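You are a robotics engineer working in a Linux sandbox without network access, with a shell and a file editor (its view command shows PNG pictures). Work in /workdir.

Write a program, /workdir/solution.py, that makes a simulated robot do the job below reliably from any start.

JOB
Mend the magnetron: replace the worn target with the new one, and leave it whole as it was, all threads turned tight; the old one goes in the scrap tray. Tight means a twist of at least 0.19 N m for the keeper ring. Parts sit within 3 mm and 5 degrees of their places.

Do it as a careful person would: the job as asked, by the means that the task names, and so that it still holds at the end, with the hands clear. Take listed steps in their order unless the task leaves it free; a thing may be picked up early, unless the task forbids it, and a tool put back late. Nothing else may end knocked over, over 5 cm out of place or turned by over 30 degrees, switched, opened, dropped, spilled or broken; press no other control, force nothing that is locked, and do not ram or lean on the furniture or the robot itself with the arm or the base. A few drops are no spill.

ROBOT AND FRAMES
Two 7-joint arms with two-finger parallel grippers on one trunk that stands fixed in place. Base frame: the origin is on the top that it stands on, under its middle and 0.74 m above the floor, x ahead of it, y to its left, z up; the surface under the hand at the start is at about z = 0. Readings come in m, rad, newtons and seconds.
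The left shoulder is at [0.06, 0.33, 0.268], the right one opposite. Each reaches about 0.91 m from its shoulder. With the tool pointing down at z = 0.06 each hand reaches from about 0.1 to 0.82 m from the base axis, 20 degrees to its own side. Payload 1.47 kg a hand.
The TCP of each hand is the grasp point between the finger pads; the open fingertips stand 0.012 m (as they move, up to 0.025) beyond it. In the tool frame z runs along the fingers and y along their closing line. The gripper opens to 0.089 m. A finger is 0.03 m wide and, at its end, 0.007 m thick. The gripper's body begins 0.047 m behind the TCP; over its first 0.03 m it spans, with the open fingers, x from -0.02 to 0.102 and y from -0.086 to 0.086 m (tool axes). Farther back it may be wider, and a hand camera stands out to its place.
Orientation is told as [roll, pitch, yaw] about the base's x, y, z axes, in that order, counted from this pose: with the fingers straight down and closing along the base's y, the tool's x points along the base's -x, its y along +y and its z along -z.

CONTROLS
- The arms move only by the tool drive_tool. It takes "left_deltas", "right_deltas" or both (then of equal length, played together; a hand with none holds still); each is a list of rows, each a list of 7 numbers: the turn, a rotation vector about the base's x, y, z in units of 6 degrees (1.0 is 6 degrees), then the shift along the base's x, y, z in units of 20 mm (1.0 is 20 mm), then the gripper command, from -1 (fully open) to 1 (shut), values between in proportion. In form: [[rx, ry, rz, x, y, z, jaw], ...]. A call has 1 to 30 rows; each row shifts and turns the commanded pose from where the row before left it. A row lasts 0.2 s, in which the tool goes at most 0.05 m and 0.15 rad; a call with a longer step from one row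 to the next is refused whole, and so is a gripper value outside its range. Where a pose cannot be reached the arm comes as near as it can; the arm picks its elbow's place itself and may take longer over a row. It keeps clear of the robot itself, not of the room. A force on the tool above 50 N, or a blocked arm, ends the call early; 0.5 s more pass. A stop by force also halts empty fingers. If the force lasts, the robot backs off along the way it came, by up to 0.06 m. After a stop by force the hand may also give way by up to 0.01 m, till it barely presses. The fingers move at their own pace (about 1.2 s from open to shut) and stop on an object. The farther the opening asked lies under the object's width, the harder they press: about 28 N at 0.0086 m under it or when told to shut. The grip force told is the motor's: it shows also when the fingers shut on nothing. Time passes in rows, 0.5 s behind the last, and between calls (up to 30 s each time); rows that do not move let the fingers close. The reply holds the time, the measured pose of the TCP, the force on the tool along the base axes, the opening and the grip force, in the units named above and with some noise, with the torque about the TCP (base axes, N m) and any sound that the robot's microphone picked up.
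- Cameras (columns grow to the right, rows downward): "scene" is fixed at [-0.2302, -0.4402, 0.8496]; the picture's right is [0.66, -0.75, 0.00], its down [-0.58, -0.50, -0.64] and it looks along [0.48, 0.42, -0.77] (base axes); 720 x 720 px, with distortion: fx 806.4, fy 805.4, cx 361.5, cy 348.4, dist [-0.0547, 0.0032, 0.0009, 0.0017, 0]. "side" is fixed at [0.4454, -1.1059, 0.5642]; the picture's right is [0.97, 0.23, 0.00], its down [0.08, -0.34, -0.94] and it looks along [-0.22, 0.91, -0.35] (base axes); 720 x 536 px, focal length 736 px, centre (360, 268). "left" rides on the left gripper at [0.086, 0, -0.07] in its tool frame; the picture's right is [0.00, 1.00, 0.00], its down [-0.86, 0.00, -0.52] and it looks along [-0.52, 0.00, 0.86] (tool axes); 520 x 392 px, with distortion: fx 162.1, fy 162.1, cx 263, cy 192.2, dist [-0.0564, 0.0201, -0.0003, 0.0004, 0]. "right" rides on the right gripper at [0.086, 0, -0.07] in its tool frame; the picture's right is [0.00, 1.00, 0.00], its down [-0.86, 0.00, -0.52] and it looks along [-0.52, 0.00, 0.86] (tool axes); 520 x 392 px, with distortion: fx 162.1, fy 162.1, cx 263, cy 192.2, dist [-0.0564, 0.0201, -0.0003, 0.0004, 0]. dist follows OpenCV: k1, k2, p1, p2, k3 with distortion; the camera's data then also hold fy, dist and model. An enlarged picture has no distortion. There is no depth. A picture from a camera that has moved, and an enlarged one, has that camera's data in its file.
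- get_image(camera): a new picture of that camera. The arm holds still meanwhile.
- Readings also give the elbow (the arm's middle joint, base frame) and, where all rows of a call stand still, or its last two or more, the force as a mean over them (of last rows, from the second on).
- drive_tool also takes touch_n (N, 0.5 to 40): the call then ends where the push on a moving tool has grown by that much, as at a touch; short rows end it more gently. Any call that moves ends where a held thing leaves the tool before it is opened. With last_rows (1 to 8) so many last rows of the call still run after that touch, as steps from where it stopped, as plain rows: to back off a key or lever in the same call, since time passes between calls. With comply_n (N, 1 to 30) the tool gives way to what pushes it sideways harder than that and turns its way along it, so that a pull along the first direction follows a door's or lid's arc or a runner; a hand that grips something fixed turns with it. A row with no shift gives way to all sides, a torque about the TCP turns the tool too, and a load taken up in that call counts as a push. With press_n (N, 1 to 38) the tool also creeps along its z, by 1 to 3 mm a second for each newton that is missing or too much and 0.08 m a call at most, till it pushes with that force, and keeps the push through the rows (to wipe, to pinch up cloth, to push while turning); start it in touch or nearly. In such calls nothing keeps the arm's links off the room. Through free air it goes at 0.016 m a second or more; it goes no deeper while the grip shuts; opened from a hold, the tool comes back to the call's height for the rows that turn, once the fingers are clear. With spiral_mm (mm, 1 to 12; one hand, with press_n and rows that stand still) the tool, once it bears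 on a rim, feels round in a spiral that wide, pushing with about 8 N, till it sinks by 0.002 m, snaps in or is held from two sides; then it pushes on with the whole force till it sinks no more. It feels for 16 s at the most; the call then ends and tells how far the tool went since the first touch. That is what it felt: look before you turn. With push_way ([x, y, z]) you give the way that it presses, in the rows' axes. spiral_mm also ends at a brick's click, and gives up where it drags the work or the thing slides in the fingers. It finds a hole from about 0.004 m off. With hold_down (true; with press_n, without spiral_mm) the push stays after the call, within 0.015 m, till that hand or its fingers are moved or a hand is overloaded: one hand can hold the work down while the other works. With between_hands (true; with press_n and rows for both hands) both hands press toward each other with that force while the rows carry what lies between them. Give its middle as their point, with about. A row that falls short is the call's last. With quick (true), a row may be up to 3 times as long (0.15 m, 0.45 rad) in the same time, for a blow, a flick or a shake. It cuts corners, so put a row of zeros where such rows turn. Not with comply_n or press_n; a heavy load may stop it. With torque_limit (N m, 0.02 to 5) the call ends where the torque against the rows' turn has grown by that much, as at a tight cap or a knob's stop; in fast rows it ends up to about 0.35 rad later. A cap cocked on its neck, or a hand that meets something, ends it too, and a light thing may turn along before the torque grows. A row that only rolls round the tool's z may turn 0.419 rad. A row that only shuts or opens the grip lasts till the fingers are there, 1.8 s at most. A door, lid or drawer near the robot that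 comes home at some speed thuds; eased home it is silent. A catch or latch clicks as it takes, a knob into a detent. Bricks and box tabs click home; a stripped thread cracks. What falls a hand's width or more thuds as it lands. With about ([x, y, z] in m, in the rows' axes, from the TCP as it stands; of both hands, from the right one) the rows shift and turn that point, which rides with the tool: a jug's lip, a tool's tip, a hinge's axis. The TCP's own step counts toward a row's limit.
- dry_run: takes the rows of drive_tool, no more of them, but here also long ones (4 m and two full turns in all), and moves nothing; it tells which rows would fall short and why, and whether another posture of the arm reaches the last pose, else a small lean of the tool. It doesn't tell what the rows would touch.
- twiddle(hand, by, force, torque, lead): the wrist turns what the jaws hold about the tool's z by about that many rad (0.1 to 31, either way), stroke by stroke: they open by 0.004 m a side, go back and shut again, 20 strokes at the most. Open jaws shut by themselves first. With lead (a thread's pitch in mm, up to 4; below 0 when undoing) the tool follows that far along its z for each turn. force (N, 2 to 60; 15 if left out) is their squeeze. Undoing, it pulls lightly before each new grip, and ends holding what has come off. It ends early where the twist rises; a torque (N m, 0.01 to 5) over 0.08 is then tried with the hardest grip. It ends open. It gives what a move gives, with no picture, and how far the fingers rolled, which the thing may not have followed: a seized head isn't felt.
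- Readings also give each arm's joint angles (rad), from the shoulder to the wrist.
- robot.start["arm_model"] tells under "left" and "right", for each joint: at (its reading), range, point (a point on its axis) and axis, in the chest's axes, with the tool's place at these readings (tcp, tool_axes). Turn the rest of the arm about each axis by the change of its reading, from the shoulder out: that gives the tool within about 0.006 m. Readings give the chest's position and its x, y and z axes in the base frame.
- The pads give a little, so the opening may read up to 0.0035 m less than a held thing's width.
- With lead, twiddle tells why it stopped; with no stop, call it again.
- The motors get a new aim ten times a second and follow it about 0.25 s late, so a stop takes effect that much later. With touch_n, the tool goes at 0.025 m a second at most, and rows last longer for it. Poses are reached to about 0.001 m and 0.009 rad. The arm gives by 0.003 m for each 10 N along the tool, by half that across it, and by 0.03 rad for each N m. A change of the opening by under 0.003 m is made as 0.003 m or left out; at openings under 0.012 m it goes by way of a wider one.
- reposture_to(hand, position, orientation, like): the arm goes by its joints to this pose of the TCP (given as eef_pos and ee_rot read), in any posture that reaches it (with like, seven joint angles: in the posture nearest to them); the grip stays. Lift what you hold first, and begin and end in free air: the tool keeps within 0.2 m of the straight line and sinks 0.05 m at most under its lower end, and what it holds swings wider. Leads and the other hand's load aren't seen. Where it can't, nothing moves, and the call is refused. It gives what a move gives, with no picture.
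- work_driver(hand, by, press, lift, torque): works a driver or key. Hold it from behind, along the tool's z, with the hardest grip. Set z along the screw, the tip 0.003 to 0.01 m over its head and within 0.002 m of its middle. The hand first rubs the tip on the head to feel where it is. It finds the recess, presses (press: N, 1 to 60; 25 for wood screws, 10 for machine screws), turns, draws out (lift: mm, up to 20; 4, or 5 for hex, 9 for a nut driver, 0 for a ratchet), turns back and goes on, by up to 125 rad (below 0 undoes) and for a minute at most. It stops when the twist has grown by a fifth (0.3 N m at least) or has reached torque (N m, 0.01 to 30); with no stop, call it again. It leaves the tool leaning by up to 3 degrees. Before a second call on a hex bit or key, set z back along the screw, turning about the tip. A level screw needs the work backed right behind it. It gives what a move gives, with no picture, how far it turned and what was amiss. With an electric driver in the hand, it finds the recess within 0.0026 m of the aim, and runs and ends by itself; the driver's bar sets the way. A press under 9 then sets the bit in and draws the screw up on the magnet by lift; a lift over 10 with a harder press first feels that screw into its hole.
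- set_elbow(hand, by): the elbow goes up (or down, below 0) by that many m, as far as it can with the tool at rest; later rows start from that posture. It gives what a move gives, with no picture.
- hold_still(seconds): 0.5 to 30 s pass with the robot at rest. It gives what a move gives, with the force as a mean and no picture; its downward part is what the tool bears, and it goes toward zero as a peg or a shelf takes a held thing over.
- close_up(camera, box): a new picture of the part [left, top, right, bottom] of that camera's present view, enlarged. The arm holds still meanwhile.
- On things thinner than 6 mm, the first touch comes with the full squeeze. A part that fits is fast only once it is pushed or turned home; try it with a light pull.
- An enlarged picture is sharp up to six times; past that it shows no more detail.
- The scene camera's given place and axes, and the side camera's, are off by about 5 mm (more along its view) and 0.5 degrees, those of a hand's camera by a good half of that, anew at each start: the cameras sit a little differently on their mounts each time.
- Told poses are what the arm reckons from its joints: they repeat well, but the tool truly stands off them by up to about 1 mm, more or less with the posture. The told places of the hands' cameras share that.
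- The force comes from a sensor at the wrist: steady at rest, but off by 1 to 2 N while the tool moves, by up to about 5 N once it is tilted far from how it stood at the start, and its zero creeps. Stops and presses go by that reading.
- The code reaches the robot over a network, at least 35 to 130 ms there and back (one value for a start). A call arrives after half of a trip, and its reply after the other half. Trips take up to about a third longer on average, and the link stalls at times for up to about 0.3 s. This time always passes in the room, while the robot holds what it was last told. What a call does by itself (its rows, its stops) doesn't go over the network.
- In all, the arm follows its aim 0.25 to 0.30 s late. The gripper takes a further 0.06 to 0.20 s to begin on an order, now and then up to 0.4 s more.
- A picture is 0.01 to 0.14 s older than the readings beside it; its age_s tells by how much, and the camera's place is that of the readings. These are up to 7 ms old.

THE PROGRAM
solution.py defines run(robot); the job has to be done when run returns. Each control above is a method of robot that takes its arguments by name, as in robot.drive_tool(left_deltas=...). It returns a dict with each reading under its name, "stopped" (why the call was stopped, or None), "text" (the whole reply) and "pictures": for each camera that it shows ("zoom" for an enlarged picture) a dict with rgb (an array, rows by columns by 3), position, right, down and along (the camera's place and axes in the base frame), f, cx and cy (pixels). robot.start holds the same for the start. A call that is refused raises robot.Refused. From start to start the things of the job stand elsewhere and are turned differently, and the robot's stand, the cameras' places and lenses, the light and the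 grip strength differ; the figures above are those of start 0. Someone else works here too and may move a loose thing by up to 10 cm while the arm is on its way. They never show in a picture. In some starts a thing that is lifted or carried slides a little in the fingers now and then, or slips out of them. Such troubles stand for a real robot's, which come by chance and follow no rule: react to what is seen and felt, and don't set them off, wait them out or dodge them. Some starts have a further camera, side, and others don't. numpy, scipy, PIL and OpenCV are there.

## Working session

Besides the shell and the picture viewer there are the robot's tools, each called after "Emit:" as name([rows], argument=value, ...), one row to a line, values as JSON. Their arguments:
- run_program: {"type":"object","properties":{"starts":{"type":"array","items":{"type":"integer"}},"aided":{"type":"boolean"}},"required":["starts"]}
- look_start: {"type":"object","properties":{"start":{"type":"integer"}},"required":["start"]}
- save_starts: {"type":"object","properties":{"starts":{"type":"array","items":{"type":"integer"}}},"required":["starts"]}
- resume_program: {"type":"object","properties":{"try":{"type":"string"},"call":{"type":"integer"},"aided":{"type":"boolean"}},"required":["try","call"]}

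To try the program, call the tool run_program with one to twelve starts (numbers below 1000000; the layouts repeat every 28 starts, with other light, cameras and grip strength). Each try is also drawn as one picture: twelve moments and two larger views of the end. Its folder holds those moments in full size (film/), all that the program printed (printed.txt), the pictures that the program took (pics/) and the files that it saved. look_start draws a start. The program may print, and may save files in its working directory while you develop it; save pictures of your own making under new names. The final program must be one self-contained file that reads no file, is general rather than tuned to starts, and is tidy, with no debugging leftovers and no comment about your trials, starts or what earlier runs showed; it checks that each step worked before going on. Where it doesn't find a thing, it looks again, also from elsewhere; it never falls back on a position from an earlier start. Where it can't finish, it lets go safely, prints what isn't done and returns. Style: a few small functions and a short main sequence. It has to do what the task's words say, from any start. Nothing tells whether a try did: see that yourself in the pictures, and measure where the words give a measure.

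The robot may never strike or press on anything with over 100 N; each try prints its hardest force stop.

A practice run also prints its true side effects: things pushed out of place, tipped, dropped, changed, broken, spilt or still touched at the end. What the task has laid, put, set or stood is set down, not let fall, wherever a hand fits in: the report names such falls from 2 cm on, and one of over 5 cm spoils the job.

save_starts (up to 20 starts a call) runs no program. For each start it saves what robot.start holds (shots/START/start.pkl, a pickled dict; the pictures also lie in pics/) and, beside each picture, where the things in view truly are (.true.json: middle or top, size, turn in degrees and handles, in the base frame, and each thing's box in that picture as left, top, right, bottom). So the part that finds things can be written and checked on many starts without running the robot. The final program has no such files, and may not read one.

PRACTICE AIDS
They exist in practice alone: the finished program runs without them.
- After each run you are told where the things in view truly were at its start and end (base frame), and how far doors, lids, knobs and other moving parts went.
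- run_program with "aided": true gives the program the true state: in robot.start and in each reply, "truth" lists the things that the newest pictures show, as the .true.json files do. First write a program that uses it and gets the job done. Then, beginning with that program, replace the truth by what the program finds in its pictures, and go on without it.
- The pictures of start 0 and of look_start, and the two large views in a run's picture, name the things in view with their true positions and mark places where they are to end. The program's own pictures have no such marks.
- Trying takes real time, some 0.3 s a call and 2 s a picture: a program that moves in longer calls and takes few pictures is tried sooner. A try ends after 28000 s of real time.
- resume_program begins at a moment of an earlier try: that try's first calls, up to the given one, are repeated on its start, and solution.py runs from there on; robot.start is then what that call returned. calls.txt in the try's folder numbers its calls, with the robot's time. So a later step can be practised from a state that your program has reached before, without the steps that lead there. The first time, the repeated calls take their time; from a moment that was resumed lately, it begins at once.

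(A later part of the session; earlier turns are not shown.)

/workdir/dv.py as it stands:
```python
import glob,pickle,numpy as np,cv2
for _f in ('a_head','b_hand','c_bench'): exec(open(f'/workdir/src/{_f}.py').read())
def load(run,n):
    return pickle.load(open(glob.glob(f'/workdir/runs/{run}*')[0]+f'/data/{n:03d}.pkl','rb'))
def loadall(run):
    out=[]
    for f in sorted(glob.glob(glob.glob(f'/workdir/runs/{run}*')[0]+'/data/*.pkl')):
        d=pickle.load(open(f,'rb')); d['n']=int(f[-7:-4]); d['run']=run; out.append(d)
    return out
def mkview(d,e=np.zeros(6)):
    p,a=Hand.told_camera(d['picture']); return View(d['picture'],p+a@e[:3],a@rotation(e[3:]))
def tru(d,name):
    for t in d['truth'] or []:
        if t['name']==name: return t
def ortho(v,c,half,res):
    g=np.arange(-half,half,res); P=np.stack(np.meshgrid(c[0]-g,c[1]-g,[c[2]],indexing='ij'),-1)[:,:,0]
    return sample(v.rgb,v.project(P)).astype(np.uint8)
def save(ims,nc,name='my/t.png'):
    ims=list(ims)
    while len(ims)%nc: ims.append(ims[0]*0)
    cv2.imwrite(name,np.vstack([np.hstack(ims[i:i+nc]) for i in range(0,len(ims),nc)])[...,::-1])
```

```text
truly, at the end (base frame, m): new target middle [0.21, -0.02, 0.063], turned -128.0 degrees; chimney middle [0.335, -0.05, 0.012], turned -90.0 degrees; keeper ring middle [0.088, -0.024, 0.008], turned -113.0 degrees; ground shield middle [0.33, 0.23, 0.025], turned -90.0 degrees; shutter middle [0.34, 0.106, 0.015], turned -90.0 degrees; head scrap top [0.215, 0.18, 0.004], turned -90.0 degrees; scrap tray middle [0.215, 0.18, 0.013], turned -90.0 degrees; target stand middle [0.333, -0.213, 0.013], turned -128.0 degrees; leaflet middle [0.529, -0.16, 0.133], turned -89.0 degrees
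0.0668 g=0.0 
   287.9 l p=[0.0796, -0.0996, 0.0265] r=[-0.001, -0.002, 2.077] F=[0.1, -0.1, 0.2] T=[0.02, 0.01, 0.0] w=0.0668 g=0.0 
   288.9 l p=[0.0797, -0.0996, 0.0264] r=[-0.001, -0.002, 2.079] F=[0.2, -0.1, 0.1] T=[0.02, 0.03, 0.0] w=0.0668 g=0.1 
   289.9 l p=[0.0803, -0.1001, 0.0251] r=[-0.001, -0.002, 2.079] F=[0.2, 0.1, 0.3] T=[-0.01, 0.02, 0.0] w=0.0668 g=0.0 
   292.0 l p=[0.0799, -0.1005, 0.0254] r=[-0.001, -0.002, 2.079] F=[0.1, 0.1, 0.3] T=[-0.01, 0.01, 0.0] w=0.0 g=20.6 
WRONG WIDTH
   294.0 l p=[0.08, -0.1005, 0.0254] r=[-0.001, -0.002, 2.079] F=[0.1, 0.1, 0.0] T=[-0.02, 0.01, 0.0] w=0.0665 g=0.2 
stance keeper ring [ 0.08  -0.1    0.026] 2.07 lean 0 0.0 0.024
   297.3 l p=[0.0799, -0.1006, 0.1749] r=[-0.001, -0.002, 2.079] F=[0.1, 0.0, -0.3] T=[0.01, 0.01, 0.0] w=0.0665 g=0.2 
   299.1 l p=[0.0793, -0.0999, 0.079] r=[-0.001, -0.002, 2.077] F=[-0.1, -0.1, 0.2] T=[0.01, -0.02, 0.0] w=0.0665 g=0.0 
== before grasp keeper ring (pic 42)
truth keeper ring [ 0.088  -0.024   0.0005] 67 tilt 0 off [ 8. 76.  0.] True
MOVED
stance keeper ring [ 0.093 -0.027  0.027] 2.59 lean -0.24 0.3 0.01
   302.0 l p=[0.0928, -0.027, 0.1752] r=[0.0, -0.241, 2.603] F=[0.2, 0.1, 0.3] T=[-0.01, 0.01, 0.01] w=0.0665 g=0.1 
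   304.6 l p=[0.0926, -0.0268, 0.0793] r=[-0.004, -0.243, 2.602] F=[0.1, -0.3, 0.0] T=[0.04, 0.01, 0.0] w=0.0665 g=0.1 
== before grasp keeper ring (pic 43)
truth keeper ring [ 0.088  -0.024   0.0005] 67 tilt 0 off [0. 0. 0.] True
   307.1 l p=[0.0927, -0.0269, 0.0439] r=[-0.004, -0.241, 2.602] F=[0.1, 0.0, -0.1] T=[0.0, 0.01, 0.01] w=0.0665 g=0.0 touch_n=5 stopped in row 9 (left hand): the force on the tool changed by as much as was asked; the commanded pose now lies on the row's line, as far along as th
TOUCHED
stance keeper ring [ 0.093 -0.027  0.027] 2.59 lean -0.24 0.3 0.01
   309.2 l p=[0.0926, -0.0267, 0.175] r=[-0.004, -0.241, 2.602] F=[0.1, -0.3, 0.0] T=[0.04, 0.0, -0.01] w=0.0665 g=0.1 
   311.7 l p=[0.0923, -0.0265, 0.079] r=[-0.004, -0.245, 2.602] F=[0.2, 0.1, -0.1] T=[-0.01, 0.03, 0.01] w=0.0665 g=0.1 
== before grasp keeper ring (pic 44)
truth keeper ring [ 0.088  -0.024   0.0005] 67 tilt 0 off [0. 0. 0.] True
   314.4 l p=[0.0926, -0.0274, 0.0431] r=[-0.004, -0.239, 2.602] F=[-0.8, 0.3, 0.4] T=[-0.05, -0.11, -0.02] w=0.0665 g=0.2 touch_n=5 stopped in row 10 (left hand): the force on the tool changed by as much as was asked; the commanded pose now lies on the row's line, as far along as t
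TOUCHED
FAILED could not grasp the keeper ring

start 26: the program ran to its end; ended at 489 s after 372 calls; force stops 0; side effects: none; picture: runs/016_start26/film.png
truly, at the start (base frame, m): new target middle [0.093, -0.137, 0.029], turned -69.0 degrees; chimney middle [0.21, 0.03, 0.087], turned -90.0 degrees; ground shield middle [0.21, 0.03, 0.057], turned -90.0 degrees; shutter middle [0.21, 0.005, 0.116], turned -90.0 degrees; head scrap top [0.215, 0.23, 0.004], turned -90.0 degrees; leaflet middle [0.528, 0.028, 0.133], turned -93.0 degrees; scrap tray middle [0.215, 0.23, 0.013], turned -90.0 degrees; glove box middle [0.515, 0.45, 0.035], turned -86.0 degrees; target stand middle [0.093, -0.137, 0.013], turned -69.0 degrees
truly, at the end (base frame, m): new target middle [0.21, 0.03, 0.063], turned -69.0 degrees; chimney middle [0.211, 0.03, 0.087], turned -90.0 degrees; ground shield middle [0.21, 0.03, 0.057], turned -91.0 degrees; shutter middle [0.21, 0.005, 0.116], turned -90.0 degrees; worn target middle [0.232, 0.219, 0.007], turned -90.0 degrees; head scrap top [0.215, 0.23, 0.004], turned -90.0 degrees; target stand middle [0.093, -0.137, 0.013], turned -69.0 degrees; leaflet middle [0.528, 0.028, 0.133], turned -93.0 degrees; scrap tray middle [0.215, 0.23, 0.013], turned -90.0 degrees
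True
== seat shutter (pic 67)
   469.7 l p=[0.2098, -0.0362, 0.1644] r=[0.0, -0.002, -3.129] F=[0.5, 0.2, -0.1] T=[-0.04, 0.09, 0.02] w=0.022 g=27.8 
   471.8 l p=[0.2098, -0.0361, 0.1545] r=[-0.002, -0.003, -3.131] F=[-1.0, 1.2, 0.7] T=[0.03, 0.17, 0.01] w=0.022 g=27.3 touch_n=4 stopped in row 7 (left hand): the force on the tool changed by as much as was asked; the commanded pose now lies on the row's line, as far along as th
short of seat 11.1 [-1.6  1.1  0.1]
== touched down shutter (pic 68)
truth shutter [ 0.21   -0.0365  0.112 ] 90 tilt 1 off [ 0.3 -0.5 -0.1] True
   474.3 l p=[0.21, -0.0358, 0.1552] r=[0.005, 0.004, -3.129] F=[0.7, 0.3, 0.8] T=[-0.04, 0.1, 0.01] w=0.038 g=0.0 
   475.2 l p=[0.21, -0.0359, 0.1765] r=[0.007, 0.004, -3.129] F=[0.6, 0.1, 0.5] T=[-0.01, 0.1, 0.01] w=0.038 g=0.0 
== before push shutter (pic 69)
truth shutter [ 0.21   -0.0355  0.101 ] 90 tilt 2 off [0.  0.5 0. ] True
   476.9 l p=[0.21, -0.0359, 0.1764] r=[0.007, 0.004, -3.129] F=[0.7, 0.1, 0.5] T=[0.0, 0.11, 0.01] w=0.0 g=22.5 
   478.9 l p=[0.2101, -0.0365, 0.1568] r=[0.005, 0.003, -3.129] F=[0.5, 0.2, 1.5] T=[-0.02, 0.07, 0.01] w=0.0 g=23.4 touch_n=3.0 stopped in row 6 (left hand): the force on the tool changed by as much as was asked; the commanded pose now lies on the row's line, as far along as th
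   479.9 l p=[0.2103, -0.0366, 0.1567] r=[0.007, 0.002, -3.131] F=[-0.9, 0.4, 4.7] T=[-0.01, 0.15, 0.02] w=0.0 g=22.5 
   480.8 l p=[0.2103, -0.0367, 0.1566] r=[0.009, 0.003, -3.129] F=[-0.8, 1.1, 8.3] T=[0.04, 0.16, 0.02] w=0.0 g=22.0 
   481.8 l p=[0.2103, -0.0369, 0.1565] r=[0.009, 0.003, -3.129] F=[-1.8, 2.9, 12.6] T=[0.1, 0.2, 0.03] w=0.0 g=21.8 
   482.8 l p=[0.2104, -0.0373, 0.1564] r=[0.009, 0.003, -3.129] F=[-2.5, 4.2, 16.3] T=[0.14, 0.24, 0.03] w=0.0 g=22.5 
   483.8 l p=[0.21, -0.0368, 0.1554] r=[0.007, 0.002, -3.129] F=[-3.3, 6.7, 18.2] T=[0.18, 0.27, 0.02] w=0.0 g=22.4 heard: snap
   485.0 l p=[0.2106, -0.0361, 0.1555] r=[0.006, 0.002, -3.129] F=[-0.1, -0.2, 1.8] T=[-0.02, 0.13, 0.01] w=0.0 g=22.0 
   486.6 l p=[0.2107, -0.036, 0.1555] r=[0.006, 0.002, -3.129] F=[0.7, 0.1, 0.7] T=[-0.01, 0.1, 0.01] w=0.038 g=0.1 
   487.7 l p=[0.21, -0.0363, 0.1761] r=[0.007, 0.002, -3.13] F=[0.8, 0.4, 0.6] T=[-0.05, 0.12, 0.01] w=0.038 g=0.0 
== fitted shutter (pic 70)
truth shutter [ 0.21   -0.0355  0.101 ] 90 tilt 0 off [0.  0.5 0. ] True
   489.2 l p=[0.2106, -0.036, 0.2501] r=[0.007, 0.002, -3.13] F=[0.6, 0.2, 0.6] T=[-0.02, 0.09, 0.01] w=0.038 g=0.0 
== end (pic 71)
DONE
```

```bash
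cd /workdir
for s in 0 2 5 6 7 8 9 21 23 26; do echo "#### $s"; grep -nE 'RETRY|SLID|MOVED|TOUCHED|WRONG|now at|thud|left the tool|STROKES|short of|unreachable' runs/016_start$s/printed.txt | cut -c1-260 | head -24; done
```

```text
#### 0
154:STROKES 10
162:   212.9 l p=[0.2365, -0.0263, 0.1524] r=[0.002, 0.0, 2.651] F=[0.1, 0.2, -0.1] T=[-0.03, 0.02, -0.01] w=0.016 g=1.5 stopped in row 5 (left hand): the held thing left the tool; the commanded pose is now the measured one
163:RETRY keeper ring the part left the fingers
167:now at {'name': 'keeper ring', 'centre': [0.21, -0.02, 0.065], 'size': [0.051, 0.051, 0.015], 'yaw': -73.0, 'tilt': 0, 'foot_top_z': [0.058, 0.073]} True
209:   251.5 l p=[0.2178, 0.1778, 0.0422] r=[-0.005, 0.002, 1.812] F=[0.5, 0.3, 0.0] T=[-0.05, 0.08, -0.01] w=0.022 g=0.8 stopped in row 4 (left hand): the held thing left the tool; the commanded pose is now the measured one
210:RETRY worn target the part left the fingers
214:now at {'name': 'worn target', 'centre': [0.229, 0.179, 0.007], 'size': [0.038, 0.038, 0.006], 'yaw': -104.0, 'tilt': 0, 'foot_top_z': [0.004, 0.01]} True
256:short of seat 0.8 [ 0.2  0.2 -0.1]
279:SLID
286:short of seat 2.8 [0.4 0.  0.4]
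352:STROKES 10
375:short of seat 1.6 [ 0.4  0.3 -1.9]
417:short of seat 0.6 [0.5 0.2 0.4]
446:short of seat 1.5 [0.2 0.1 0.1]
#### 2
157:STROKES 10
188:   247.7 l p=[0.2167, 0.157, 0.1534] r=[0.002, 0.002, 2.084] F=[0.0, -0.3, 0.1] T=[0.05, -0.02, 0.01] w=0.0097 g=1.9 heard: thud | stopped in row 14 (left hand): the held thing left the tool; the commanded pose is now the measured one
189:RETRY worn target the part left the fingers
193:now at {'name': 'worn target', 'centre': [0.202, 0.148, 0.007], 'size': [0.038, 0.038, 0.006], 'yaw': -87.0, 'tilt': 0, 'foot_top_z': [0.004, 0.01]} True
200:TOUCHED
207:TOUCHED
215:TOUCHED
223:TOUCHED
#### 5
159:STROKES 10
193:   275.8 l p=[0.2817, 0.3748, 0.1537] r=[-0.002, 0.004, 2.082] F=[-0.2, 0.1, 0.4] T=[0.0, -0.03, 0.0] w=0.0 g=21.5 heard: thud | stopped in row 12 (left hand): the held thing left the tool; the commanded pose is now the measured one
194:RETRY worn target the part left the fingers
198:now at {'name': 'worn target', 'centre': [0.294, 0.326, 0.009], 'size': [0.038, 0.038, 0.006], 'yaw': -30.0, 'tilt': 20, 'foot_top_z': [-0.003, 0.021]} True
#### 6
86:SLID
150:STROKES 10
181:   253.0 l p=[0.2772, 0.3961, 0.1535] r=[0.002, 0.0, 2.081] F=[0.5, -0.4, 0.1] T=[0.09, 0.07, 0.01] w=0.0 g=7.9 stopped in row 13 (left hand): the held thing left the tool; the commanded pose is now the measured one
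182:RETRY worn target the part left the fingers
186:now at {'name': 'worn target', 'centre': [0.277, 0.394, 0.007], 'size': [0.038, 0.038, 0.006], 'yaw': -78.0, 'tilt': 0, 'foot_top_z': [0.004, 0.01]} True
193:TOUCHED
201:TOUCHED
208:TOUCHED
215:TOUCHED
#### 7
150:STROKES 10
191:unreachable 2.07 0 left hand would fall short: row 7, 8 (row 7: the arm would meet the other arm; short by 0.057 m and 0.0 rad; another posture of the arm reaches the last pose)
192:unreachable 1.81 0 left hand would fall short: row 7, 8 (row 7: the arm would meet the other arm; short by 0.047 m and 0.035 rad; another posture of the arm reaches the last pose)
193:unreachable 2.33 0 left hand would fall short: row 7, 8 (row 7: the arm would meet the other arm; short by 0.056 m and 0.035 rad; another posture of the arm reaches the last pose)
194:unreachable 1.55 0 left hand would fall short: row 7, 8 (row 7: the arm would meet the other arm; short by 0.039 m and 0.035 rad; another posture of the arm reaches the last pose)
195:unreachable 2.59 0 left hand would fall short: row 7, 8 (row 7: the arm would meet the other arm; short by 0.007 m and 0.017 rad; another posture of the arm reaches the last pose)
196:unreachable 1.29 0 left hand would fall short: row 7, 8 (row 7: the arm would meet the other arm; short by 0.032 m and 0.07 rad; another posture of the arm reaches the last pose)
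197:unreachable 1.02 0 left hand would fall short: row 6, 7, 8 (row 6: the arm would meet the other arm; short by 0.042 m and 0.105 rad; another posture of the arm reaches the last pose)
198:unreachable 0.76 0 left hand would fall short: row 6, 7, 8 (row 6: the arm would meet the other arm; short by 0.057 m and 0.175 rad; another posture of the arm reaches the last pose)
199:unreachable 2.86 0 left hand would fall short: row 7, 8 (row 7: the arm would meet the other arm; short by 0.024 m and 0.052 rad; another posture of the arm reaches the last pose)
200:unreachable -0.55 0 left hand would fall short: row 7 (row 7: the arm would meet the other arm; short by 0.011 m and 0.07 rad; another posture of the arm reaches the last pose)
201:unreachable 4.17 0 left hand would fall short: row 7, 8 (row 7: the arm would meet the other arm; short by 0.047 m and 0.262 rad; another posture of the arm reaches the last pose)
202:unreachable 3.12 0 left hand would fall short: row 7, 8 (row 7: the arm would meet the other arm; short by 0.036 m and 0.087 rad; another posture of the arm reaches the last pose)
203:unreachable 0.5 0 left hand would fall short: row 6, 7, 8 (row 6: the arm would meet the other arm; short by 0.057 m and 0.227 rad; another posture of the arm reaches the last pose)
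204:unreachable 3.38 0 left hand would fall short: row 7, 8 (row 7: the arm would meet the other arm; short by 0.045 m and 0.14 rad; another posture of the arm reaches the last pose)
205:unreachable 2.07 0.07 left hand would fall short: row 7, 8 (row 7: the arm would meet the other arm; short by 0.056 m and 0.0 rad; another posture of the arm reaches the last pose)
206:unreachable 1.81 0.07 left hand would fall short: row 7, 8 (row 7: the arm would meet the other arm; short by 0.043 m and 0.017 rad; another posture of the arm reaches the last pose)
207:unreachable 2.33 0.07 left hand would fall short: row 7, 8 (row 7: the arm would meet the other arm; short by 0.057 m and 0.035 rad; no clear posture reaches the last pose from here; it does with the tool turned by [-0.262
208:unreachable 1.55 0.07 left hand would fall short: row 7, 8 (row 7: the arm would meet the other arm; short by 0.032 m and 0.035 rad; another posture of the arm reaches the last pose)
209:unreachable 2.59 0.07 left hand would fall short: row 7, 8 (row 7: the arm would meet the other arm; short by 0.039 m and 0.052 rad; no clear posture reaches the last pose from here; it does with the tool turned by [-0.262
210:unreachable 1.29 0.07 left hand would fall short: row 7, 8 (row 7: the arm would meet the other arm; short by 0.021 m and 0.035 rad; another posture of the arm reaches the last pose)
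211:unreachable 1.02 0.07 left hand would fall short: row 6, 7, 8 (row 6: the arm would meet the other arm; short by 0.035 m and 0.087 rad; another posture of the arm reaches the last pose)
212:unreachable 0.76 0.07 left hand would fall short: row 6, 7, 8 (row 6: the arm would meet the other arm; short by 0.05 m and 0.157 rad; another posture of the arm reaches the last pose)
213:unreachable 0.5 0.07 left hand would fall short: row 6, 7, 8 (row 6: the arm would meet the other arm; short by 0.05 m and 0.209 rad; another posture of the arm reaches the last pose)
#### 8
78:SLID
85:SLID
149:STROKES 10
180:   234.8 l p=[0.2105, 0.0042, 0.1533] r=[-0.002, 0.003, 2.077] F=[0.3, 0.0, -0.6] T=[0.01, 0.05, -0.01] w=0.0 g=8.2 stopped in row 5 (left hand): the held thing left the tool; the commanded pose is now the measured one
181:RETRY worn target the part left the fingers
185:now at {'name': 'worn target', 'centre': [0.306, -0.041, 0.003], 'size': [0.038, 0.038, 0.006], 'yaw': -118.0, 'tilt': 180, 'foot_top_z': [0.0, 0.006]} True
#### 9
158:STROKES 10
224:short of seat 0.1 [-0.2 -0.6 -0.1]
251:short of seat 3.2 [0.4 0.5 0.1]
317:STROKES 10
341:short of seat 2.0 [-0.2  0.1 -0.8]
378:short of seat 0.5 [-0.4 -0.1 -0.2]
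408:short of seat 1.3 [-0.1  0.7 -0.2]
#### 21
33:SLID
148:STROKES 10
156:   213.6 l p=[0.0823, -0.0992, 0.1528] r=[-0.001, 0.0, 2.091] F=[-0.1, 0.2, -0.6] T=[-0.03, -0.02, 0.0] w=0.0186 g=1.3 heard: thud | stopped in row 15 (left hand): the held thing left the tool; the commanded pose is now the measured one
157:RETRY keeper ring the part left the fingers
161:now at {'name': 'keeper ring', 'centre': [0.21, -0.02, 0.089], 'size': [0.051, 0.051, 0.015], 'yaw': -72.0, 'tilt': 0, 'foot_top_z': [0.081, 0.096]} False
173:WRONG WIDTH
185:WRONG WIDTH
197:WRONG WIDTH
209:WRONG WIDTH
#### 23
156:STROKES 10
218:short of seat 0.7 [0.1 0.6 0.3]
236:WRONG WIDTH
243:MOVED
250:TOUCHED
257:TOUCHED
#### 26
153:STROKES 10
216:short of seat -0.0 [ 0.6 -0.1  0.6]
243:short of seat 3.5 [ 0.3 -0.6  0.6]
309:STROKES 10
333:short of seat 1.7 [ 0.4  0.2 -1.6]
372:short of seat 0.6 [ 0.6 -0.1  0.6]
398:short of seat 11.1 [-1.6  1.1  0.1]
```

```bash
cd /workdir && sed -n '150,235p' runs/016_start0/printed.txt | cut -c1-240; sed -n '272,286p' runs/016_start0/printed.txt | cut -c1-200
```

```text
   203.8 l p=[0.2107, -0.0198, 0.0839] r=[-0.002, 0.0, 0.873] F=[-0.1, 0.3, -0.1] T=[-0.04, 0.01, -0.01] w=0.0625 g=0.0 
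   205.4 l p=[0.2105, -0.0202, 0.0836] r=[-0.002, 0.0, 0.88] F=[0.2, -0.1, 0.3] T=[0.02, 0.03, 0.03] w=0.0508 g=27.5 
   207.4 l p=[0.2104, -0.0202, 0.0839] r=[-0.002, -0.004, 2.798] F=[0.1, 0.2, 0.0] T=[-0.03, 0.05, -0.01] w=0.0508 g=27.4 
   208.4 l p=[0.2102, -0.0198, 0.0863] r=[-0.002, -0.003, 2.796] F=[0.2, 0.1, -0.6] T=[-0.01, 0.02, -0.01] w=0.0508 g=27.3 
STROKES 10
== gripped keeper ring (pic 25)
truth keeper ring [ 0.21   -0.02    0.0605] 109 tilt 0 off [-0.3  0.2  0.4] True
   211.1 l p=[0.2104, -0.0199, 0.1063] r=[-0.002, -0.003, 2.796] F=[0.2, 0.2, -0.9] T=[-0.01, 0.05, -0.01] w=0.0508 g=27.5 
== lifted keeper ring (pic 26)
truth keeper ring [ 0.21   -0.02    0.0805] 109 tilt 0 off [-0.1  0.1  0.1] True
parking keeper ring [ 0.335 -0.05   0.   ] 0.2930535881035833
stance keeper ring [ 0.335 -0.05   0.025] 2.07 lean 0.0 0.05 0.02
   212.9 l p=[0.2365, -0.0263, 0.1524] r=[0.002, 0.0, 2.651] F=[0.1, 0.2, -0.1] T=[-0.03, 0.02, -0.01] w=0.016 g=1.5 stopped in row 5 (left hand): the held thing left the tool; the commanded pose is now the measured one
RETRY keeper ring the part left the fingers
== dropped keeper ring (pic 27)
   214.9 l p=[0.2364, -0.0265, 0.1523] r=[0.002, 0.0, 2.651] F=[0.0, 0.2, 0.0] T=[-0.04, 0.0, -0.01] w=0.0671 g=0.1 
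   216.5 l p=[0.2358, -0.0261, 0.2505] r=[0.002, 0.002, 2.651] F=[0.3, 0.1, 0.1] T=[-0.01, 0.06, -0.02] w=0.0671 g=0.1 
now at {'name': 'keeper ring', 'centre': [0.21, -0.02, 0.065], 'size': [0.051, 0.051, 0.015], 'yaw': -73.0, 'tilt': 0, 'foot_top_z': [0.058, 0.073]} True
stance keeper ring [ 0.21  -0.02   0.083] 2.07 lean 0 0.0 0.018
   218.6 l p=[0.2098, -0.0193, 0.175] r=[-0.005, 0.0, 2.072] F=[0.0, 0.3, 0.1] T=[-0.04, 0.01, -0.01] w=0.0671 g=0.0 
   219.7 l p=[0.21, -0.0194, 0.111] r=[-0.005, 0.0, 2.073] F=[0.1, 0.1, 0.1] T=[-0.01, 0.03, -0.01] w=0.0671 g=0.0 
== before grasp keeper ring (pic 29)
truth keeper ring [ 0.21   -0.02    0.0575] 107 tilt 0 off [0. 0. 0.] True
   221.6 l p=[0.2097, -0.0198, 0.0831] r=[-0.005, 0.002, 2.073] F=[0.3, -0.1, 0.2] T=[0.01, 0.04, 0.0] w=0.0671 g=0.1 touch_n=5 
   223.2 l p=[0.2099, -0.0197, 0.0831] r=[-0.003, 0.003, 2.074] F=[0.4, 0.0, 0.2] T=[-0.01, 0.02, 0.01] w=0.05 g=27.5 
== gripped keeper ring (pic 30)
truth keeper ring [ 0.21   -0.02    0.0575] 107 tilt 0 off [0. 0. 0.] True
   224.9 l p=[0.2098, -0.0191, 0.1026] r=[-0.003, 0.003, 2.074] F=[0.3, 0.1, -0.9] T=[-0.03, 0.04, -0.01] w=0.05 g=27.9 
== lifted keeper ring (pic 31)
truth keeper ring [ 0.21   -0.02    0.0765] 107 tilt 0 off [ 0.1 -0.6 -0.5] True
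parking keeper ring [ 0.335 -0.05   0.   ] 0.2930535881035833
stance keeper ring [ 0.335 -0.05   0.025] 2.07 lean 0.0 0.05 0.02
   227.6 l p=[0.335, -0.0498, 0.1518] r=[-0.003, 0.003, 2.074] F=[0.0, 0.1, -0.6] T=[-0.02, 0.01, 0.0] w=0.05 g=28.2 
   229.0 l p=[0.3353, -0.0499, 0.0848] r=[-0.003, 0.002, 2.074] F=[0.3, 0.3, -0.7] T=[-0.04, 0.06, 0.0] w=0.05 g=27.8 
== over spot keeper ring (pic 32)
truth keeper ring [ 0.335  -0.051   0.0595] 107 tilt 0 off [-0.5 -0.2  0.8] True
   230.6 l p=[0.3346, -0.0499, 0.0373] r=[-0.003, 0.002, 2.074] F=[0.1, 0.1, -0.6] T=[-0.03, 0.03, 0.0] w=0.05 g=27.5 
   233.3 l p=[0.3351, -0.0503, 0.0251] r=[-0.003, 0.003, 2.074] F=[0.0, 0.0, 0.3] T=[-0.06, 0.01, 0.0] w=0.05 g=26.7 touch_n=3.0 stopped in row 10 (left hand): the force on the tool changed by as much as was asked; the commanded pose now li
   234.7 l p=[0.3351, -0.0503, 0.0251] r=[-0.003, 0.003, 2.074] F=[0.0, 0.2, 0.1] T=[-0.03, 0.0, 0.0] w=0.0668 g=0.0 
   235.8 l p=[0.3345, -0.0494, 0.0752] r=[-0.003, 0.003, 2.074] F=[0.2, 0.1, -0.2] T=[-0.03, 0.04, 0.0] w=0.0668 g=0.2 
== set down keeper ring (pic 33)
truth keeper ring [ 0.335  -0.051   0.0005] 107 tilt 0 off [0.2 0.4 0.5] True
stance worn target [ 0.21  -0.02   0.087] 2.07 lean 0 0.0 0.022
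   238.8 l p=[0.2094, -0.0192, 0.1744] r=[-0.004, 0.0, 2.072] F=[0.6, 0.2, 0.0] T=[-0.03, 0.1, -0.01] w=0.0536 g=0.1 
   240.2 l p=[0.2096, -0.0197, 0.1079] r=[-0.002, -0.003, 2.072] F=[0.3, 0.1, 0.1] T=[-0.02, 0.04, -0.01] w=0.0536 g=0.1 
== before grasp worn target (pic 34)
truth worn target [ 0.21 -0.02  0.06] 90 tilt 0 off [0. 0. 0.] True
   241.9 l p=[0.21, -0.0198, 0.087] r=[-0.002, -0.002, 2.072] F=[0.2, 0.2, 0.3] T=[-0.02, 0.03, 0.0] w=0.0536 g=0.2 touch_n=5 
   243.4 l p=[0.2099, -0.0198, 0.0865] r=[-0.002, -0.002, 2.072] F=[0.0, 0.2, 0.3] T=[-0.05, 0.01, 0.0] w=0.0376 g=26.8 
== gripped worn target (pic 35)
truth worn target [ 0.21 -0.02  0.06] 90 tilt 0 off [0. 0. 0.] True
   244.7 l p=[0.2096, -0.0198, 0.0969] r=[-0.002, -0.002, 2.072] F=[0.0, -0.2, -0.1] T=[0.03, 0.0, -0.02] w=0.0376 g=27.1 
== lifted worn target (pic 36)
truth worn target [ 0.21  -0.02   0.071] 90 tilt 0 off [0.3 0.  0.6] True
stance worn target [0.218 0.177 0.031] 1.81 lean 0.0 0.01 0.016
   248.5 l p=[0.2177, 0.177, 0.1537] r=[-0.003, 0.002, 1.81] F=[0.4, 0.0, -0.2] T=[-0.01, 0.06, -0.01] w=0.0376 g=26.9 
   249.7 l p=[0.2177, 0.1776, 0.0906] r=[-0.005, 0.002, 1.81] F=[0.5, 0.2, -0.3] T=[-0.02, 0.09, -0.01] w=0.0376 g=27.1 
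== over spot worn target (pic 37)
truth worn target [0.218 0.178 0.064] 75 tilt 0 off [-0.1  0.8 -0.7] True
   251.5 l p=[0.2178, 0.1778, 0.0422] r=[-0.005, 0.002, 1.812] F=[0.5, 0.3, 0.0] T=[-0.05, 0.08, -0.01] w=0.022 g=0.8 stopped in row 4 (left hand): the held thing left the tool; the commanded pose is now the measured one
RETRY worn target the part left the fingers
== dropped worn target (pic 38)
   253.5 l p=[0.2179, 0.1776, 0.0421] r=[-0.005, 0.002, 1.812] F=[0.3, 0.2, 0.0] T=[-0.04, 0.05, 0.0] w=0.0544 g=0.1 
   256.3 l p=[0.2179, 0.1784, 0.2499] r=[-0.005, 0.004, 1.81] F=[0.3, 0.3, 0.0] T=[-0.05, 0.06, 0.0] w=0.0544 g=0.1 
now at {'name': 'worn target', 'centre': [0.229, 0.179, 0.007], 'size': [0.038, 0.038, 0.006], 'yaw': -104.0, 'tilt': 0, 'foot_top_z': [0.004, 0.01]} True
stance worn target [0.229 0.179 0.031] 2.59 lean 0 0.03 0.026
   258.3 l p=[0.2288, 0.1794, 0.1749] r=[-0.003, -0.003, 2.597] F=[0.3, -0.1, -0.2] T=[0.02, 0.05, -0.01] w=0.0544 g=0.0 
   259.9 l p=[0.2292, 0.1794, 0.0822] r=[-0.002, 0.002, 2.594] F=[0.3, 0.1, 0.1] T=[-0.01, 0.05, 0.0] w=0.0544 g=0.1 
== before grasp worn target (pic 40)
truth worn target [0.229 0.179 0.004] 76 tilt 0 off [0. 0. 0.] True
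   262.7 l p=[0.2289, 0.1793, 0.0311] r=[-0.002, 0.002, 2.596] F=[0.4, 0.2, 0.1] T=[-0.02, 0.07, 0.0] w=0.0544 g=0.1 touch_n=5 
   264.3 l p=[0.2289, 0.1793, 0.0312] r=[-0.002, 0.002, 2.596] F=[0.3, 0.2, 0.4] T=[-0.01, 0.06, 0.0] w=0.038 g=27.8 
== gripped worn target (pic 41)
truth worn target [0.229 0.18  0.004] 76 tilt 0 off [0. 1. 0.] True
   265.6 l p=[0.2291, 0.1786, 0.0408] r=[-0.002, 0.002, 2.594] F=[0.3, 0.2, -0.3] T=[-0.03, 0.05, -0.01] w=0.038 g=27.8 
== lifted worn target (pic 42)
truth worn target [0.229 0.179 0.014] 76 tilt 0 off [-0.2 -0.3  0.4] True
stance worn target [0.218 0.177 0.031] 1.81 lean 0.0 0.01 0.016
   268.8 l p=[0.218, 0.177, 0.1538] r=[0.002, -0.004, 1.804] F=[-0.1, 0.3, 0.0] T=[-0.04, 0.0, -0.01] w=0.038 g=28.5 
   270.0 l p=[0.2179, 0.1773, 0.0904] r=[0.0, 0.0, 1.808] F=[0.3, 0.3, -0.1] T=[-0.05, 0.06, -0.01] w=0.038 g=28.0 
== over spot worn target (pic 43)
truth worn target [0.218 0.177 0.063] 31 tilt 0 off [-0.  -0.7 -0.6] True
   271.5 l p=[0.2183, 0.1772, 0.0438] r=[-0.002, 0.0, 1.808] F=[0.2, 0.0, -0.1] T=[-0.01, 0.02, 0.0] w=0.038 g=27.8 
   274.1 l p=[0.2177, 0.1765, 0.0312] r=[0.0, 0.0, 1.808] F=[0.1, 0.0, 0.5] T=[-0.04, 0.06, -0.01] w=0.038 g=27.5 touch_n=3.0 stopped in row 10 (left hand): the force on the tool changed by as much as was asked; the commanded pose now lies 
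   275.4 l p=[0.2177, 0.1766, 0.0311] r=[0.0, 0.0, 1.808] F=[0.2, 0.2, 0.1] T=[-0.04, 0.04, -0.01] w=0.0536 g=0.1 
   276.6 l p=[0.2183, 0.1778, 0.0725] r=[-0.002, 0.001, 1.808] F=[0.3, 0.1, 0.3] T=[-0.02, 0.05, 0.0] w=0.0536 g=0.0 
   310.4 l p=[0.3351, -0.0509, 0.0461] r=[0.0, -0.001, 2.068] F=[0.2, 0.4, -0.7] T=[-0.06, 0.05, -0.01] w=0.05 g=27.8 
== lifted keeper ring (pic 54)
truth keeper ring [ 0.334  -0.051   0.0195] 107 tilt 0 off [-0.9 -0.3 -0.9] True
   313.3 l p=[0.2108, -0.0192, 0.1525] r=[-0.003, 0.002, 2.529] F=[0.3, 0.4, -0.8] T=[-0.06, 0.05, -0.02] w=0.05 g=27.8 
   314.5 l p=[0.2106, -0.0195, 0.1013] r=[-0.003, 0.002, 2.528] F=[0.2, 0.2, -0.9] T=[-0.02, 0.04, -0.01] w=0.05 g=27.4 
== over seat keeper ring (pic 55)
truth keeper ring [ 0.211  -0.019   0.0715] 133 tilt 0 off [ 1.2  1.1 -3.2] True
SLID
== seat keeper ring (pic 56)
   315.7 l p=[0.2098, -0.02, 0.1014] r=[-0.003, 0.002, 2.528] F=[0.3, 0.1, -0.7] T=[-0.01, 0.06, -0.01] w=0.05 g=28.1 
   316.6 l p=[0.2099, -0.0199, 0.1014] r=[-0.003, 0.002, 2.528] F=[0.2, 0.2, -0.7] T=[-0.03, 0.05, -0.01] w=0.05 g=27.5 
   317.6 l p=[0.2097, -0.0212, 0.1019] r=[-0.003, 0.002, 2.528] F=[0.3, 0.4, -0.4] T=[-0.07, 0.05, -0.01] w=0.05 g=27.9 
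   318.6 l p=[0.2092, -0.0207, 0.1012] r=[-0.003, 0.002, 2.528] F=[0.2, 0.2, -0.7] T=[-0.03, 0.03, -0.01] w=0.05 g=27.6 
   321.0 l p=[0.2099, -0.0201, 0.0876] r=[-0.003, 0.0, 2.529] F=[0.5, 0.3, 0.5] T=[-0.01, 0.1, 0.03] w=0.05 g=27.9 touch_n=4 stopped in row 9 (left hand): the force on the tool changed by as much as w
short of seat 2.8 [0.4 0.  0.4]
```

```bash
cd /workdir && for s in 6 8 21; do echo "### $s"; grep -B14 -A3 SLID runs/016_start$s/printed.txt | cut -c1-190; done; echo; sed -n '146,162p' runs/016_start21/printed.txt | cut -c1-200; sed -n '222,243p' runs/016_start23/printed.txt | cut -c1-200
```

```text
### 6
   113.2 l p=[0.2599, 0.2302, 0.0798] r=[0.0, 0.004, 2.073] F=[0.5, 0.1, 0.0] T=[0.0, 0.08, 0.0] w=0.0749 g=0.1 
   114.8 l p=[0.2597, 0.2301, 0.0797] r=[0.002, 0.002, 2.073] F=[1.0, -0.2, -0.2] T=[-0.09, 0.14, 0.1] w=0.0588 g=27.8 
== gripped ground shield (pic 19)
truth ground shield [0.26  0.23  0.032] 90 tilt 0 off [ 0.  0. -0.] True
   116.1 l p=[0.2596, 0.2303, 0.0817] r=[0.002, 0.002, 2.073] F=[0.6, -0.1, -2.3] T=[0.01, 0.08, 0.01] w=0.0588 g=27.6 heard: pop
   119.1 l p=[0.2601, 0.23, 0.1304] r=[0.002, 0.002, 2.073] F=[0.5, 0.0, -2.4] T=[0.01, 0.09, 0.0] w=0.0588 g=27.5 
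== lifted ground shield (pic 20)
truth ground shield [0.26  0.23  0.083] 90 tilt 0 off [-0.4  0.1  0.3] True
parking ground shield [0.36 0.53 0.  ] 0.316227766016839
stance ground shield [0.36  0.53  0.047] 2.07 lean 0.0 0.0 0.177
   123.8 l p=[0.3601, 0.5302, 0.1741] r=[-0.004, -0.002, 2.074] F=[0.5, 0.0, -2.2] T=[0.02, 0.08, 0.0] w=0.0588 g=27.7 
   126.9 l p=[0.3598, 0.5301, 0.1069] r=[-0.004, -0.002, 2.074] F=[0.6, -0.1, -2.2] T=[0.03, 0.1, 0.0] w=0.0588 g=28.2 
== over spot ground shield (pic 21)
truth ground shield [0.36  0.53  0.053] 89 tilt 0 off [ 0.1 -0.4 -6.5] True
SLID
   128.4 l p=[0.3598, 0.5297, 0.0657] r=[-0.002, -0.002, 2.074] F=[0.4, 0.0, -2.1] T=[0.01, 0.06, 0.0] w=0.0588 g=28.2 
   131.0 l p=[0.3603, 0.5301, 0.0544] r=[-0.002, -0.002, 2.074] F=[0.3, 0.2, -2.2] T=[0.0, 0.05, 0.01] w=0.0588 g=27.8 touch_n=3.0 stopped in row 10 (left hand): the force on the tool change
   132.4 l p=[0.3603, 0.5301, 0.0544] r=[-0.002, -0.002, 2.074] F=[0.4, 0.1, 0.0] T=[0.01, 0.05, 0.0] w=0.0745 g=0.2 
### 8
stance ground shield [ 0.21  -0.02   0.079] 2.07 lean 0 0.06 0.014
   95.0 l p=[0.2104, -0.0196, 0.1746] r=[0.0, 0.002, 2.07] F=[0.2, -0.1, 0.0] T=[0.03, 0.03, 0.0] w=0.0749 g=0.0 
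   96.2 l p=[0.21, -0.0198, 0.1194] r=[-0.002, -0.002, 2.07] F=[0.0, 0.0, 0.2] T=[0.01, 0.0, 0.01] w=0.0749 g=0.0 
== before grasp ground shield (pic 18)
truth ground shield [ 0.21  -0.02   0.032] 90 tilt 0 off [0. 0. 0.] True
   98.7 l p=[0.2101, -0.0197, 0.079] r=[-0.002, -0.002, 2.07] F=[0.1, -0.1, -0.3] T=[0.02, 0.03, 0.0] w=0.0749 g=0.2 touch_n=5 
   100.3 l p=[0.2099, -0.0197, 0.079] r=[0.0, -0.002, 2.07] F=[0.0, 0.0, -0.1] T=[0.01, 0.0, 0.02] w=0.0589 g=27.9 
== gripped ground shield (pic 19)
truth ground shield [ 0.21  -0.02   0.032] 90 tilt 0 off [0. 0. 0.] True
   101.6 l p=[0.2099, -0.0197, 0.079] r=[0.0, -0.002, 2.07] F=[1.6, -3.6, -7.9] T=[-0.02, 0.0, -0.03] w=0.0589 g=27.2 
   102.8 l p=[0.2099, -0.0197, 0.084] r=[0.0, -0.002, 2.07] F=[0.1, -0.3, -2.6] T=[0.01, 0.0, 0.0] w=0.0589 g=27.7 heard: pop
   105.8 l p=[0.21, -0.0191, 0.1332] r=[0.0, -0.002, 2.07] F=[0.3, 0.2, -2.9] T=[-0.03, 0.04, -0.01] w=0.0589 g=28.0 
== lifted ground shield (pic 20)
truth ground shield [ 0.21  -0.02   0.081] 89 tilt 0 off [-0.1 -0.6 -5.2] True
SLID
parking ground shield [0.325 0.23  0.   ] 0.275181758116341
stance ground shield [0.325 0.23  0.047] 2.07 lean 0.0 0.0 0.06
   110.6 l p=[0.325, 0.2309, 0.1737] r=[0.0, 0.0, 2.07] F=[0.0, 0.0, -2.5] T=[0.0, 0.0, 0.0] w=0.0593 g=28.2 
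   113.0 l p=[0.3248, 0.2305, 0.1067] r=[-0.002, -0.002, 2.07] F=[0.2, -0.1, -2.6] T=[0.01, 0.04, 0.01] w=0.0593 g=28.3 
== over spot ground shield (pic 21)
truth ground shield [0.325 0.23  0.049] 89 tilt 0 off [ 0.1  0.4 -5.5] True
SLID
   114.5 l p=[0.3248, 0.2305, 0.0695] r=[0.0, -0.002, 2.07] F=[0.3, -0.1, -2.5] T=[0.01, 0.05, 0.01] w=0.0593 g=28.2 
   117.2 l p=[0.3247, 0.2303, 0.0574] r=[0.0, -0.002, 2.07] F=[0.3, 0.0, -2.2] T=[-0.01, 0.05, 0.01] w=0.0593 g=28.3 touch_n=3.0 stopped in row 10 (left hand): the force on the tool changed 
   118.7 l p=[0.3248, 0.2303, 0.0574] r=[0.0, -0.002, 2.07] F=[0.3, -0.1, -0.2] T=[0.01, 0.05, 0.0] w=0.0749 g=0.0 
### 21
== gripped shutter (pic 9)
truth shutter [ 0.21   -0.0855  0.101 ] 90 tilt 0 off [ 0.  0. -0.] True
   52.8 l p=[0.2096, -0.0857, 0.1444] r=[0.007, -0.001, 3.142] F=[-0.1, -4.4, -5.2] T=[-0.02, -0.02, 0.03] w=0.022 g=27.6 
   54.0 l p=[0.2099, -0.0857, 0.1495] r=[0.007, -0.001, 3.142] F=[-0.6, -0.1, -1.5] T=[-0.07, 0.0, 0.0] w=0.022 g=27.3 heard: pop
   55.6 l p=[0.2107, -0.0859, 0.1698] r=[0.007, 0.0, 3.142] F=[-0.3, 0.3, -1.3] T=[-0.06, -0.05, 0.0] w=0.022 g=27.9 
== lifted shutter (pic 10)
truth shutter [ 0.211  -0.0855  0.127 ] 90 tilt 0 off [-0.1  0.1  0.6] True
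parking shutter [ 0.345 -0.005  0.   ] 0.16083077707206145
stance shutter [ 0.345 -0.005  0.043] 3.93 lean 0.0 0.04 0.036
stance shutter [ 0.366 -0.026  0.043] 3.93 lean 0.0 0.16 0.044
   58.9 l p=[0.3668, -0.0265, 0.17] r=[0.002, 0.0, -2.353] F=[-0.5, 0.2, -1.6] T=[-0.03, -0.09, 0.0] w=0.022 g=27.3 
   60.4 l p=[0.366, -0.027, 0.1034] r=[0.002, 0.0, -2.354] F=[-0.3, 0.3, -1.0] T=[-0.05, -0.07, 0.0] w=0.022 g=27.8 
== over spot shutter (pic 11)
truth shutter [ 0.3661 -0.0271  0.058 ] 132 tilt 3 off [ 0.3 -0.7 -2.6] True
SLID
   61.9 l p=[0.3663, -0.0269, 0.0573] r=[0.002, 0.0, -2.354] F=[0.0, 0.2, -0.9] T=[-0.04, -0.01, 0.0] w=0.022 g=27.8 
   64.7 l p=[0.3663, -0.0267, 0.0446] r=[-0.002, 0.0, -2.352] F=[-0.4, 0.2, 0.6] T=[-0.05, -0.02, 0.0] w=0.022 g=27.8 touch_n=3.0 stopped in row 11 (left hand): the force on the tool changed
   66.1 l p=[0.3664, -0.0267, 0.0445] r=[-0.002, 0.0, -2.352] F=[-0.1, 0.2, 0.2] T=[-0.02, -0.01, 0.0] w=0.0376 g=0.0 

   206.2 l p=[0.2102, -0.0203, 0.0826] r=[0.0, 0.0, 2.8] F=[-0.1, 0.0, -0.3] T=[0.01, -0.08, -0.01] w=0.0509 g=27.6 
   207.2 l p=[0.2097, -0.0202, 0.0854] r=[0.0, 0.0, 2.798] F=[-0.4, -0.3, -1.0] T=[0.04, -0.06, -0.01] w=0.0509 g=27.3 
STROKES 10
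== gripped keeper ring (pic 25)
truth keeper ring [ 0.21   -0.02    0.0605] 108 tilt 0 off [0.3 0.2 0.7] True
   210.0 l p=[0.2099, -0.0201, 0.1063] r=[0.0, 0.0, 2.796] F=[-0.2, -0.2, -1.0] T=[0.02, -0.04, -0.01] w=0.0509 g=27.1 
== lifted keeper ring (pic 26)
truth keeper ring [ 0.21   -0.02    0.0815] 108 tilt 0 off [-0.1 -0.1 -0. ] True
parking keeper ring [ 0.08 -0.1   0.  ] 0.2769087160765772
stance keeper ring [ 0.08  -0.1    0.025] 2.07 lean 0.0 0.0 0.024
   213.6 l p=[0.0823, -0.0992, 0.1528] r=[-0.001, 0.0, 2.091] F=[-0.1, 0.2, -0.6] T=[-0.03, -0.02, 0.0] w=0.0186 g=1.3 heard: thud | stopped in row 15 (left hand): the held thing left the tool; the co
RETRY keeper ring the part left the fingers
== dropped keeper ring (pic 27)
   215.7 l p=[0.0825, -0.0994, 0.153] r=[-0.001, 0.0, 2.091] F=[-0.1, 0.4, -0.4] T=[-0.05, -0.02, 0.0] w=0.0673 g=0.0 
   217.3 l p=[0.0828, -0.0992, 0.25] r=[-0.001, 0.0, 2.091] F=[-0.2, -0.2, -0.3] T=[0.02, -0.03, 0.0] w=0.0673 g=0.0 
now at {'name': 'keeper ring', 'centre': [0.21, -0.02, 0.089], 'size': [0.051, 0.051, 0.015], 'yaw': -72.0, 'tilt': 0, 'foot_top_z': [0.081, 0.096]} False
stance keeper ring [ 0.21  -0.02   0.107] 2.07 lean 0 0.0 0.034
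   277.6 l p=[0.2099, -0.0204, 0.1113] r=[-0.001, -0.002, 2.079] F=[0.3, -0.1, 0.1] T=[0.01, 0.04, 0.0] w=0.0536 g=0.1 
== fitted new target (pic 40)
truth new target [ 0.21 -0.02  0.06] 52 tilt 0 off [0. 0. 0.] True
stance keeper ring [ 0.08  -0.1    0.026] 2.07 lean 0 0.0 0.024
   281.3 l p=[0.0797, -0.1006, 0.1755] r=[-0.003, -0.002, 2.077] F=[0.1, 0.3, -0.2] T=[-0.04, 0.01, 0.0] w=0.0668 g=0.1 
   282.9 l p=[0.0798, -0.1, 0.0794] r=[-0.001, -0.002, 2.079] F=[0.0, 0.0, 0.4] T=[0.0, 0.0, 0.0] w=0.0668 g=0.0 
== before grasp keeper ring (pic 41)
truth keeper ring [ 0.08   -0.1     0.0005] 67 tilt 0 off [0. 0. 0.] True
   285.8 l p=[0.0804, -0.1002, 0.0261] r=[-0.001, -0.002, 2.077] F=[0.3, 0.1, 0.3] T=[-0.01, 0.03, 0.0] w=0.0668 g=0.1 touch_n=5 
   286.9 l p=[0.0805, -0.1002, 0.0263] r=[-0.001, -0.002, 2.079] F=[0.3, -0.1, 0.2] T=[0.01, 0.04, 0.0] w=0.0668 g=0.0 
   287.9 l p=[0.0796, -0.0996, 0.0265] r=[-0.001, -0.002, 2.077] F=[0.1, -0.1, 0.2] T=[0.02, 0.01, 0.0] w=0.0668 g=0.0 
   288.9 l p=[0.0797, -0.0996, 0.0264] r=[-0.001, -0.002, 2.079] F=[0.2, -0.1, 0.1] T=[0.02, 0.03, 0.0] w=0.0668 g=0.1 
   289.9 l p=[0.0803, -0.1001, 0.0251] r=[-0.001, -0.002, 2.079] F=[0.2, 0.1, 0.3] T=[-0.01, 0.02, 0.0] w=0.0668 g=0.0 
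   292.0 l p=[0.0799, -0.1005, 0.0254] r=[-0.001, -0.002, 2.079] F=[0.1, 0.1, 0.3] T=[-0.01, 0.01, 0.0] w=0.0 g=20.6 
WRONG WIDTH
   294.0 l p=[0.08, -0.1005, 0.0254] r=[-0.001, -0.002, 2.079] F=[0.1, 0.1, 0.0] T=[-0.02, 0.01, 0.0] w=0.0665 g=0.2 
stance keeper ring [ 0.08  -0.1    0.026] 2.07 lean 0 0.0 0.024
   297.3 l p=[0.0799, -0.1006, 0.1749] r=[-0.001, -0.002, 2.079] F=[0.1, 0.0, -0.3] T=[0.01, 0.01, 0.0] w=0.0665 g=0.2 
   299.1 l p=[0.0793, -0.0999, 0.079] r=[-0.001, -0.002, 2.077] F=[-0.1, -0.1, 0.2] T=[0.01, -0.02, 0.0] w=0.0665 g=0.0 
== before grasp keeper ring (pic 42)
truth keeper ring [ 0.088  -0.024   0.0005] 67 tilt 0 off [ 8. 76.  0.] True
MOVED
```

```bash
cd /workdir && for s in 0 2 5 6 7 8 9 21 23 26; do echo "#### $s"; grep -A1 -E '^== (lifted|over)' runs/016_start$s/printed.txt | grep truth | sed -E 's/truth ([a-z]+).*tilt ([0-9]+) off \[(.*)\].*/\1:t\2:\3/' | awk -F: '{n=split($3,a," "); printf "%s %s %s | ", substr($1,1,4),($2=="t0"?"":$2),a[n]}'; echo; done; sed -n '1,40p' runs/016_start8/calls.txt | cut -c1-150 | head -8; grep -n 'g=' runs/016_start2/printed.txt | sed -n '150,165p' | cut -c1-170
```

```text
#### 0
shut  -0.3 | shut  1.4 | chim  -0.1 | chim  0.7 | grou  -0.3 | grou  0.1 | keep  0.1 | keep  -0.5 | keep  0.8 | worn  0.6 | worn  -0.7 | worn  0.4 | worn  -0.6 | new  -0. | new  0.3 | keep  -0.9 | keep  -3.2 | grou  0.1 | grou  -0. | chim  0.4 | chim  -0.3 | shut  -0.1 | shut  -0.2 | shut  -0.1 | 
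#### 2
shut  0.3 | shut  -0.1 | chim  -0.1 | chim  0.4 | grou  0. | grou  -0.2 | keep  -0.3 | keep  0.2 | worn  0.6 | 
#### 5
shut  0.3 | shut  -0.4 | chim  -0.2 | chim  0.2 | grou  0.4 | grou t1 0.3 | keep  -0.3 | keep  0.7 | worn  0.1 | 
#### 6
shut  0.1 | shut  -0.8 | chim  0.1 | chim  -0.1 | grou  0.3 | grou  -6.5 | keep  -0.5 | keep  0.4 | worn  0.3 | 
#### 7
shut t1 -1.7 | shut t1 -0. | chim  -0.5 | chim  0.3 | grou  -0.4 | grou  0.2 | keep  -0.7 | keep  0.1 | worn  0.7 | worn  -1.3 | new  0.4 | new  -0.8 | new  -0. | keep  -0.2 | keep  -0.9 | keep  0.3 | grou  1. | grou  -0.2 | chim  -0.2 | chim  0. | shut  0.1 | shut  0.3 | 
#### 8
shut t1 -0.6 | shut t1 0.1 | chim  -0.1 | chim  0.4 | grou  -5.2 | grou  -5.5 | keep  -0. | keep  -0.8 | worn  -0. | 
#### 9
shut  0.2 | shut  -0.2 | chim  0. | chim t1 0.1 | grou  -0. | grou  0.1 | keep  -0.8 | keep  0.8 | worn  0.1 | worn  0.5 | new  0.4 | new  -0.5 | keep  -0.1 | keep  -0.1 | grou  -0.5 | grou  0.9 | chim  0.2 | chim  0.2 | shut  -0.3 | shut  0.1 | 
#### 21
shut  0.6 | shut t3 -2.6 | chim  0. | chim  0.2 | grou  -0. | grou  0.8 | keep  -0. | 
#### 23
shut  0.6 | shut  -0.9 | chim  -0.5 | chim  0.9 | grou  0.4 | grou  -0.2 | keep  0.5 | keep  -0.2 | worn  -0. | worn  0.4 | new  0.6 | new  -0.1 | 
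#### 26
shut  0.5 | shut  -0.6 | chim  -0.1 | chim  0.7 | grou  -0.1 | grou  0.2 | keep  -0.7 | keep  0.8 | worn  -0.5 | worn  -0.3 | new  0.4 | new  -0.6 | keep  -0.3 | keep  0.4 | grou  -0.6 | grou  0.6 | chim  -0.2 | chim  0.8 | shut  -0.1 | shut  0.8 | 
1 6.8 s drive_tool
2 8.8 s drive_tool
3 10.3 s set_elbow
4 12.1 s drive_tool
5 12.2 s get_image
6 17.6 s drive_tool
7 18.7 s set_elbow
8 18.8 s get_image
```

```bash
cd /workdir && python - <<'EOF'
from dv import *
ims=[]
for run,ns in (('016_start5',[30,31,32,33,34]),('016_start8',[32,33,34]),('016_start21',[27,28]),('016_start2',[33,34]),('016_start23',[41,42,43]),('016_start0',[47])):
    for n in ns:
        d=load(run,n); im=cv2.resize(np.array(d['picture']['rgb']).astype(np.uint8),(416,314),interpolation=cv2.INTER_AREA)
        cv2.putText(im,f"{run[4:]} {n} {d['tag']}",(3,14),0,0.45,(255,255,0),1); ims.append(im)
save(ims,4)
EOF
```

```text
(no output)
```

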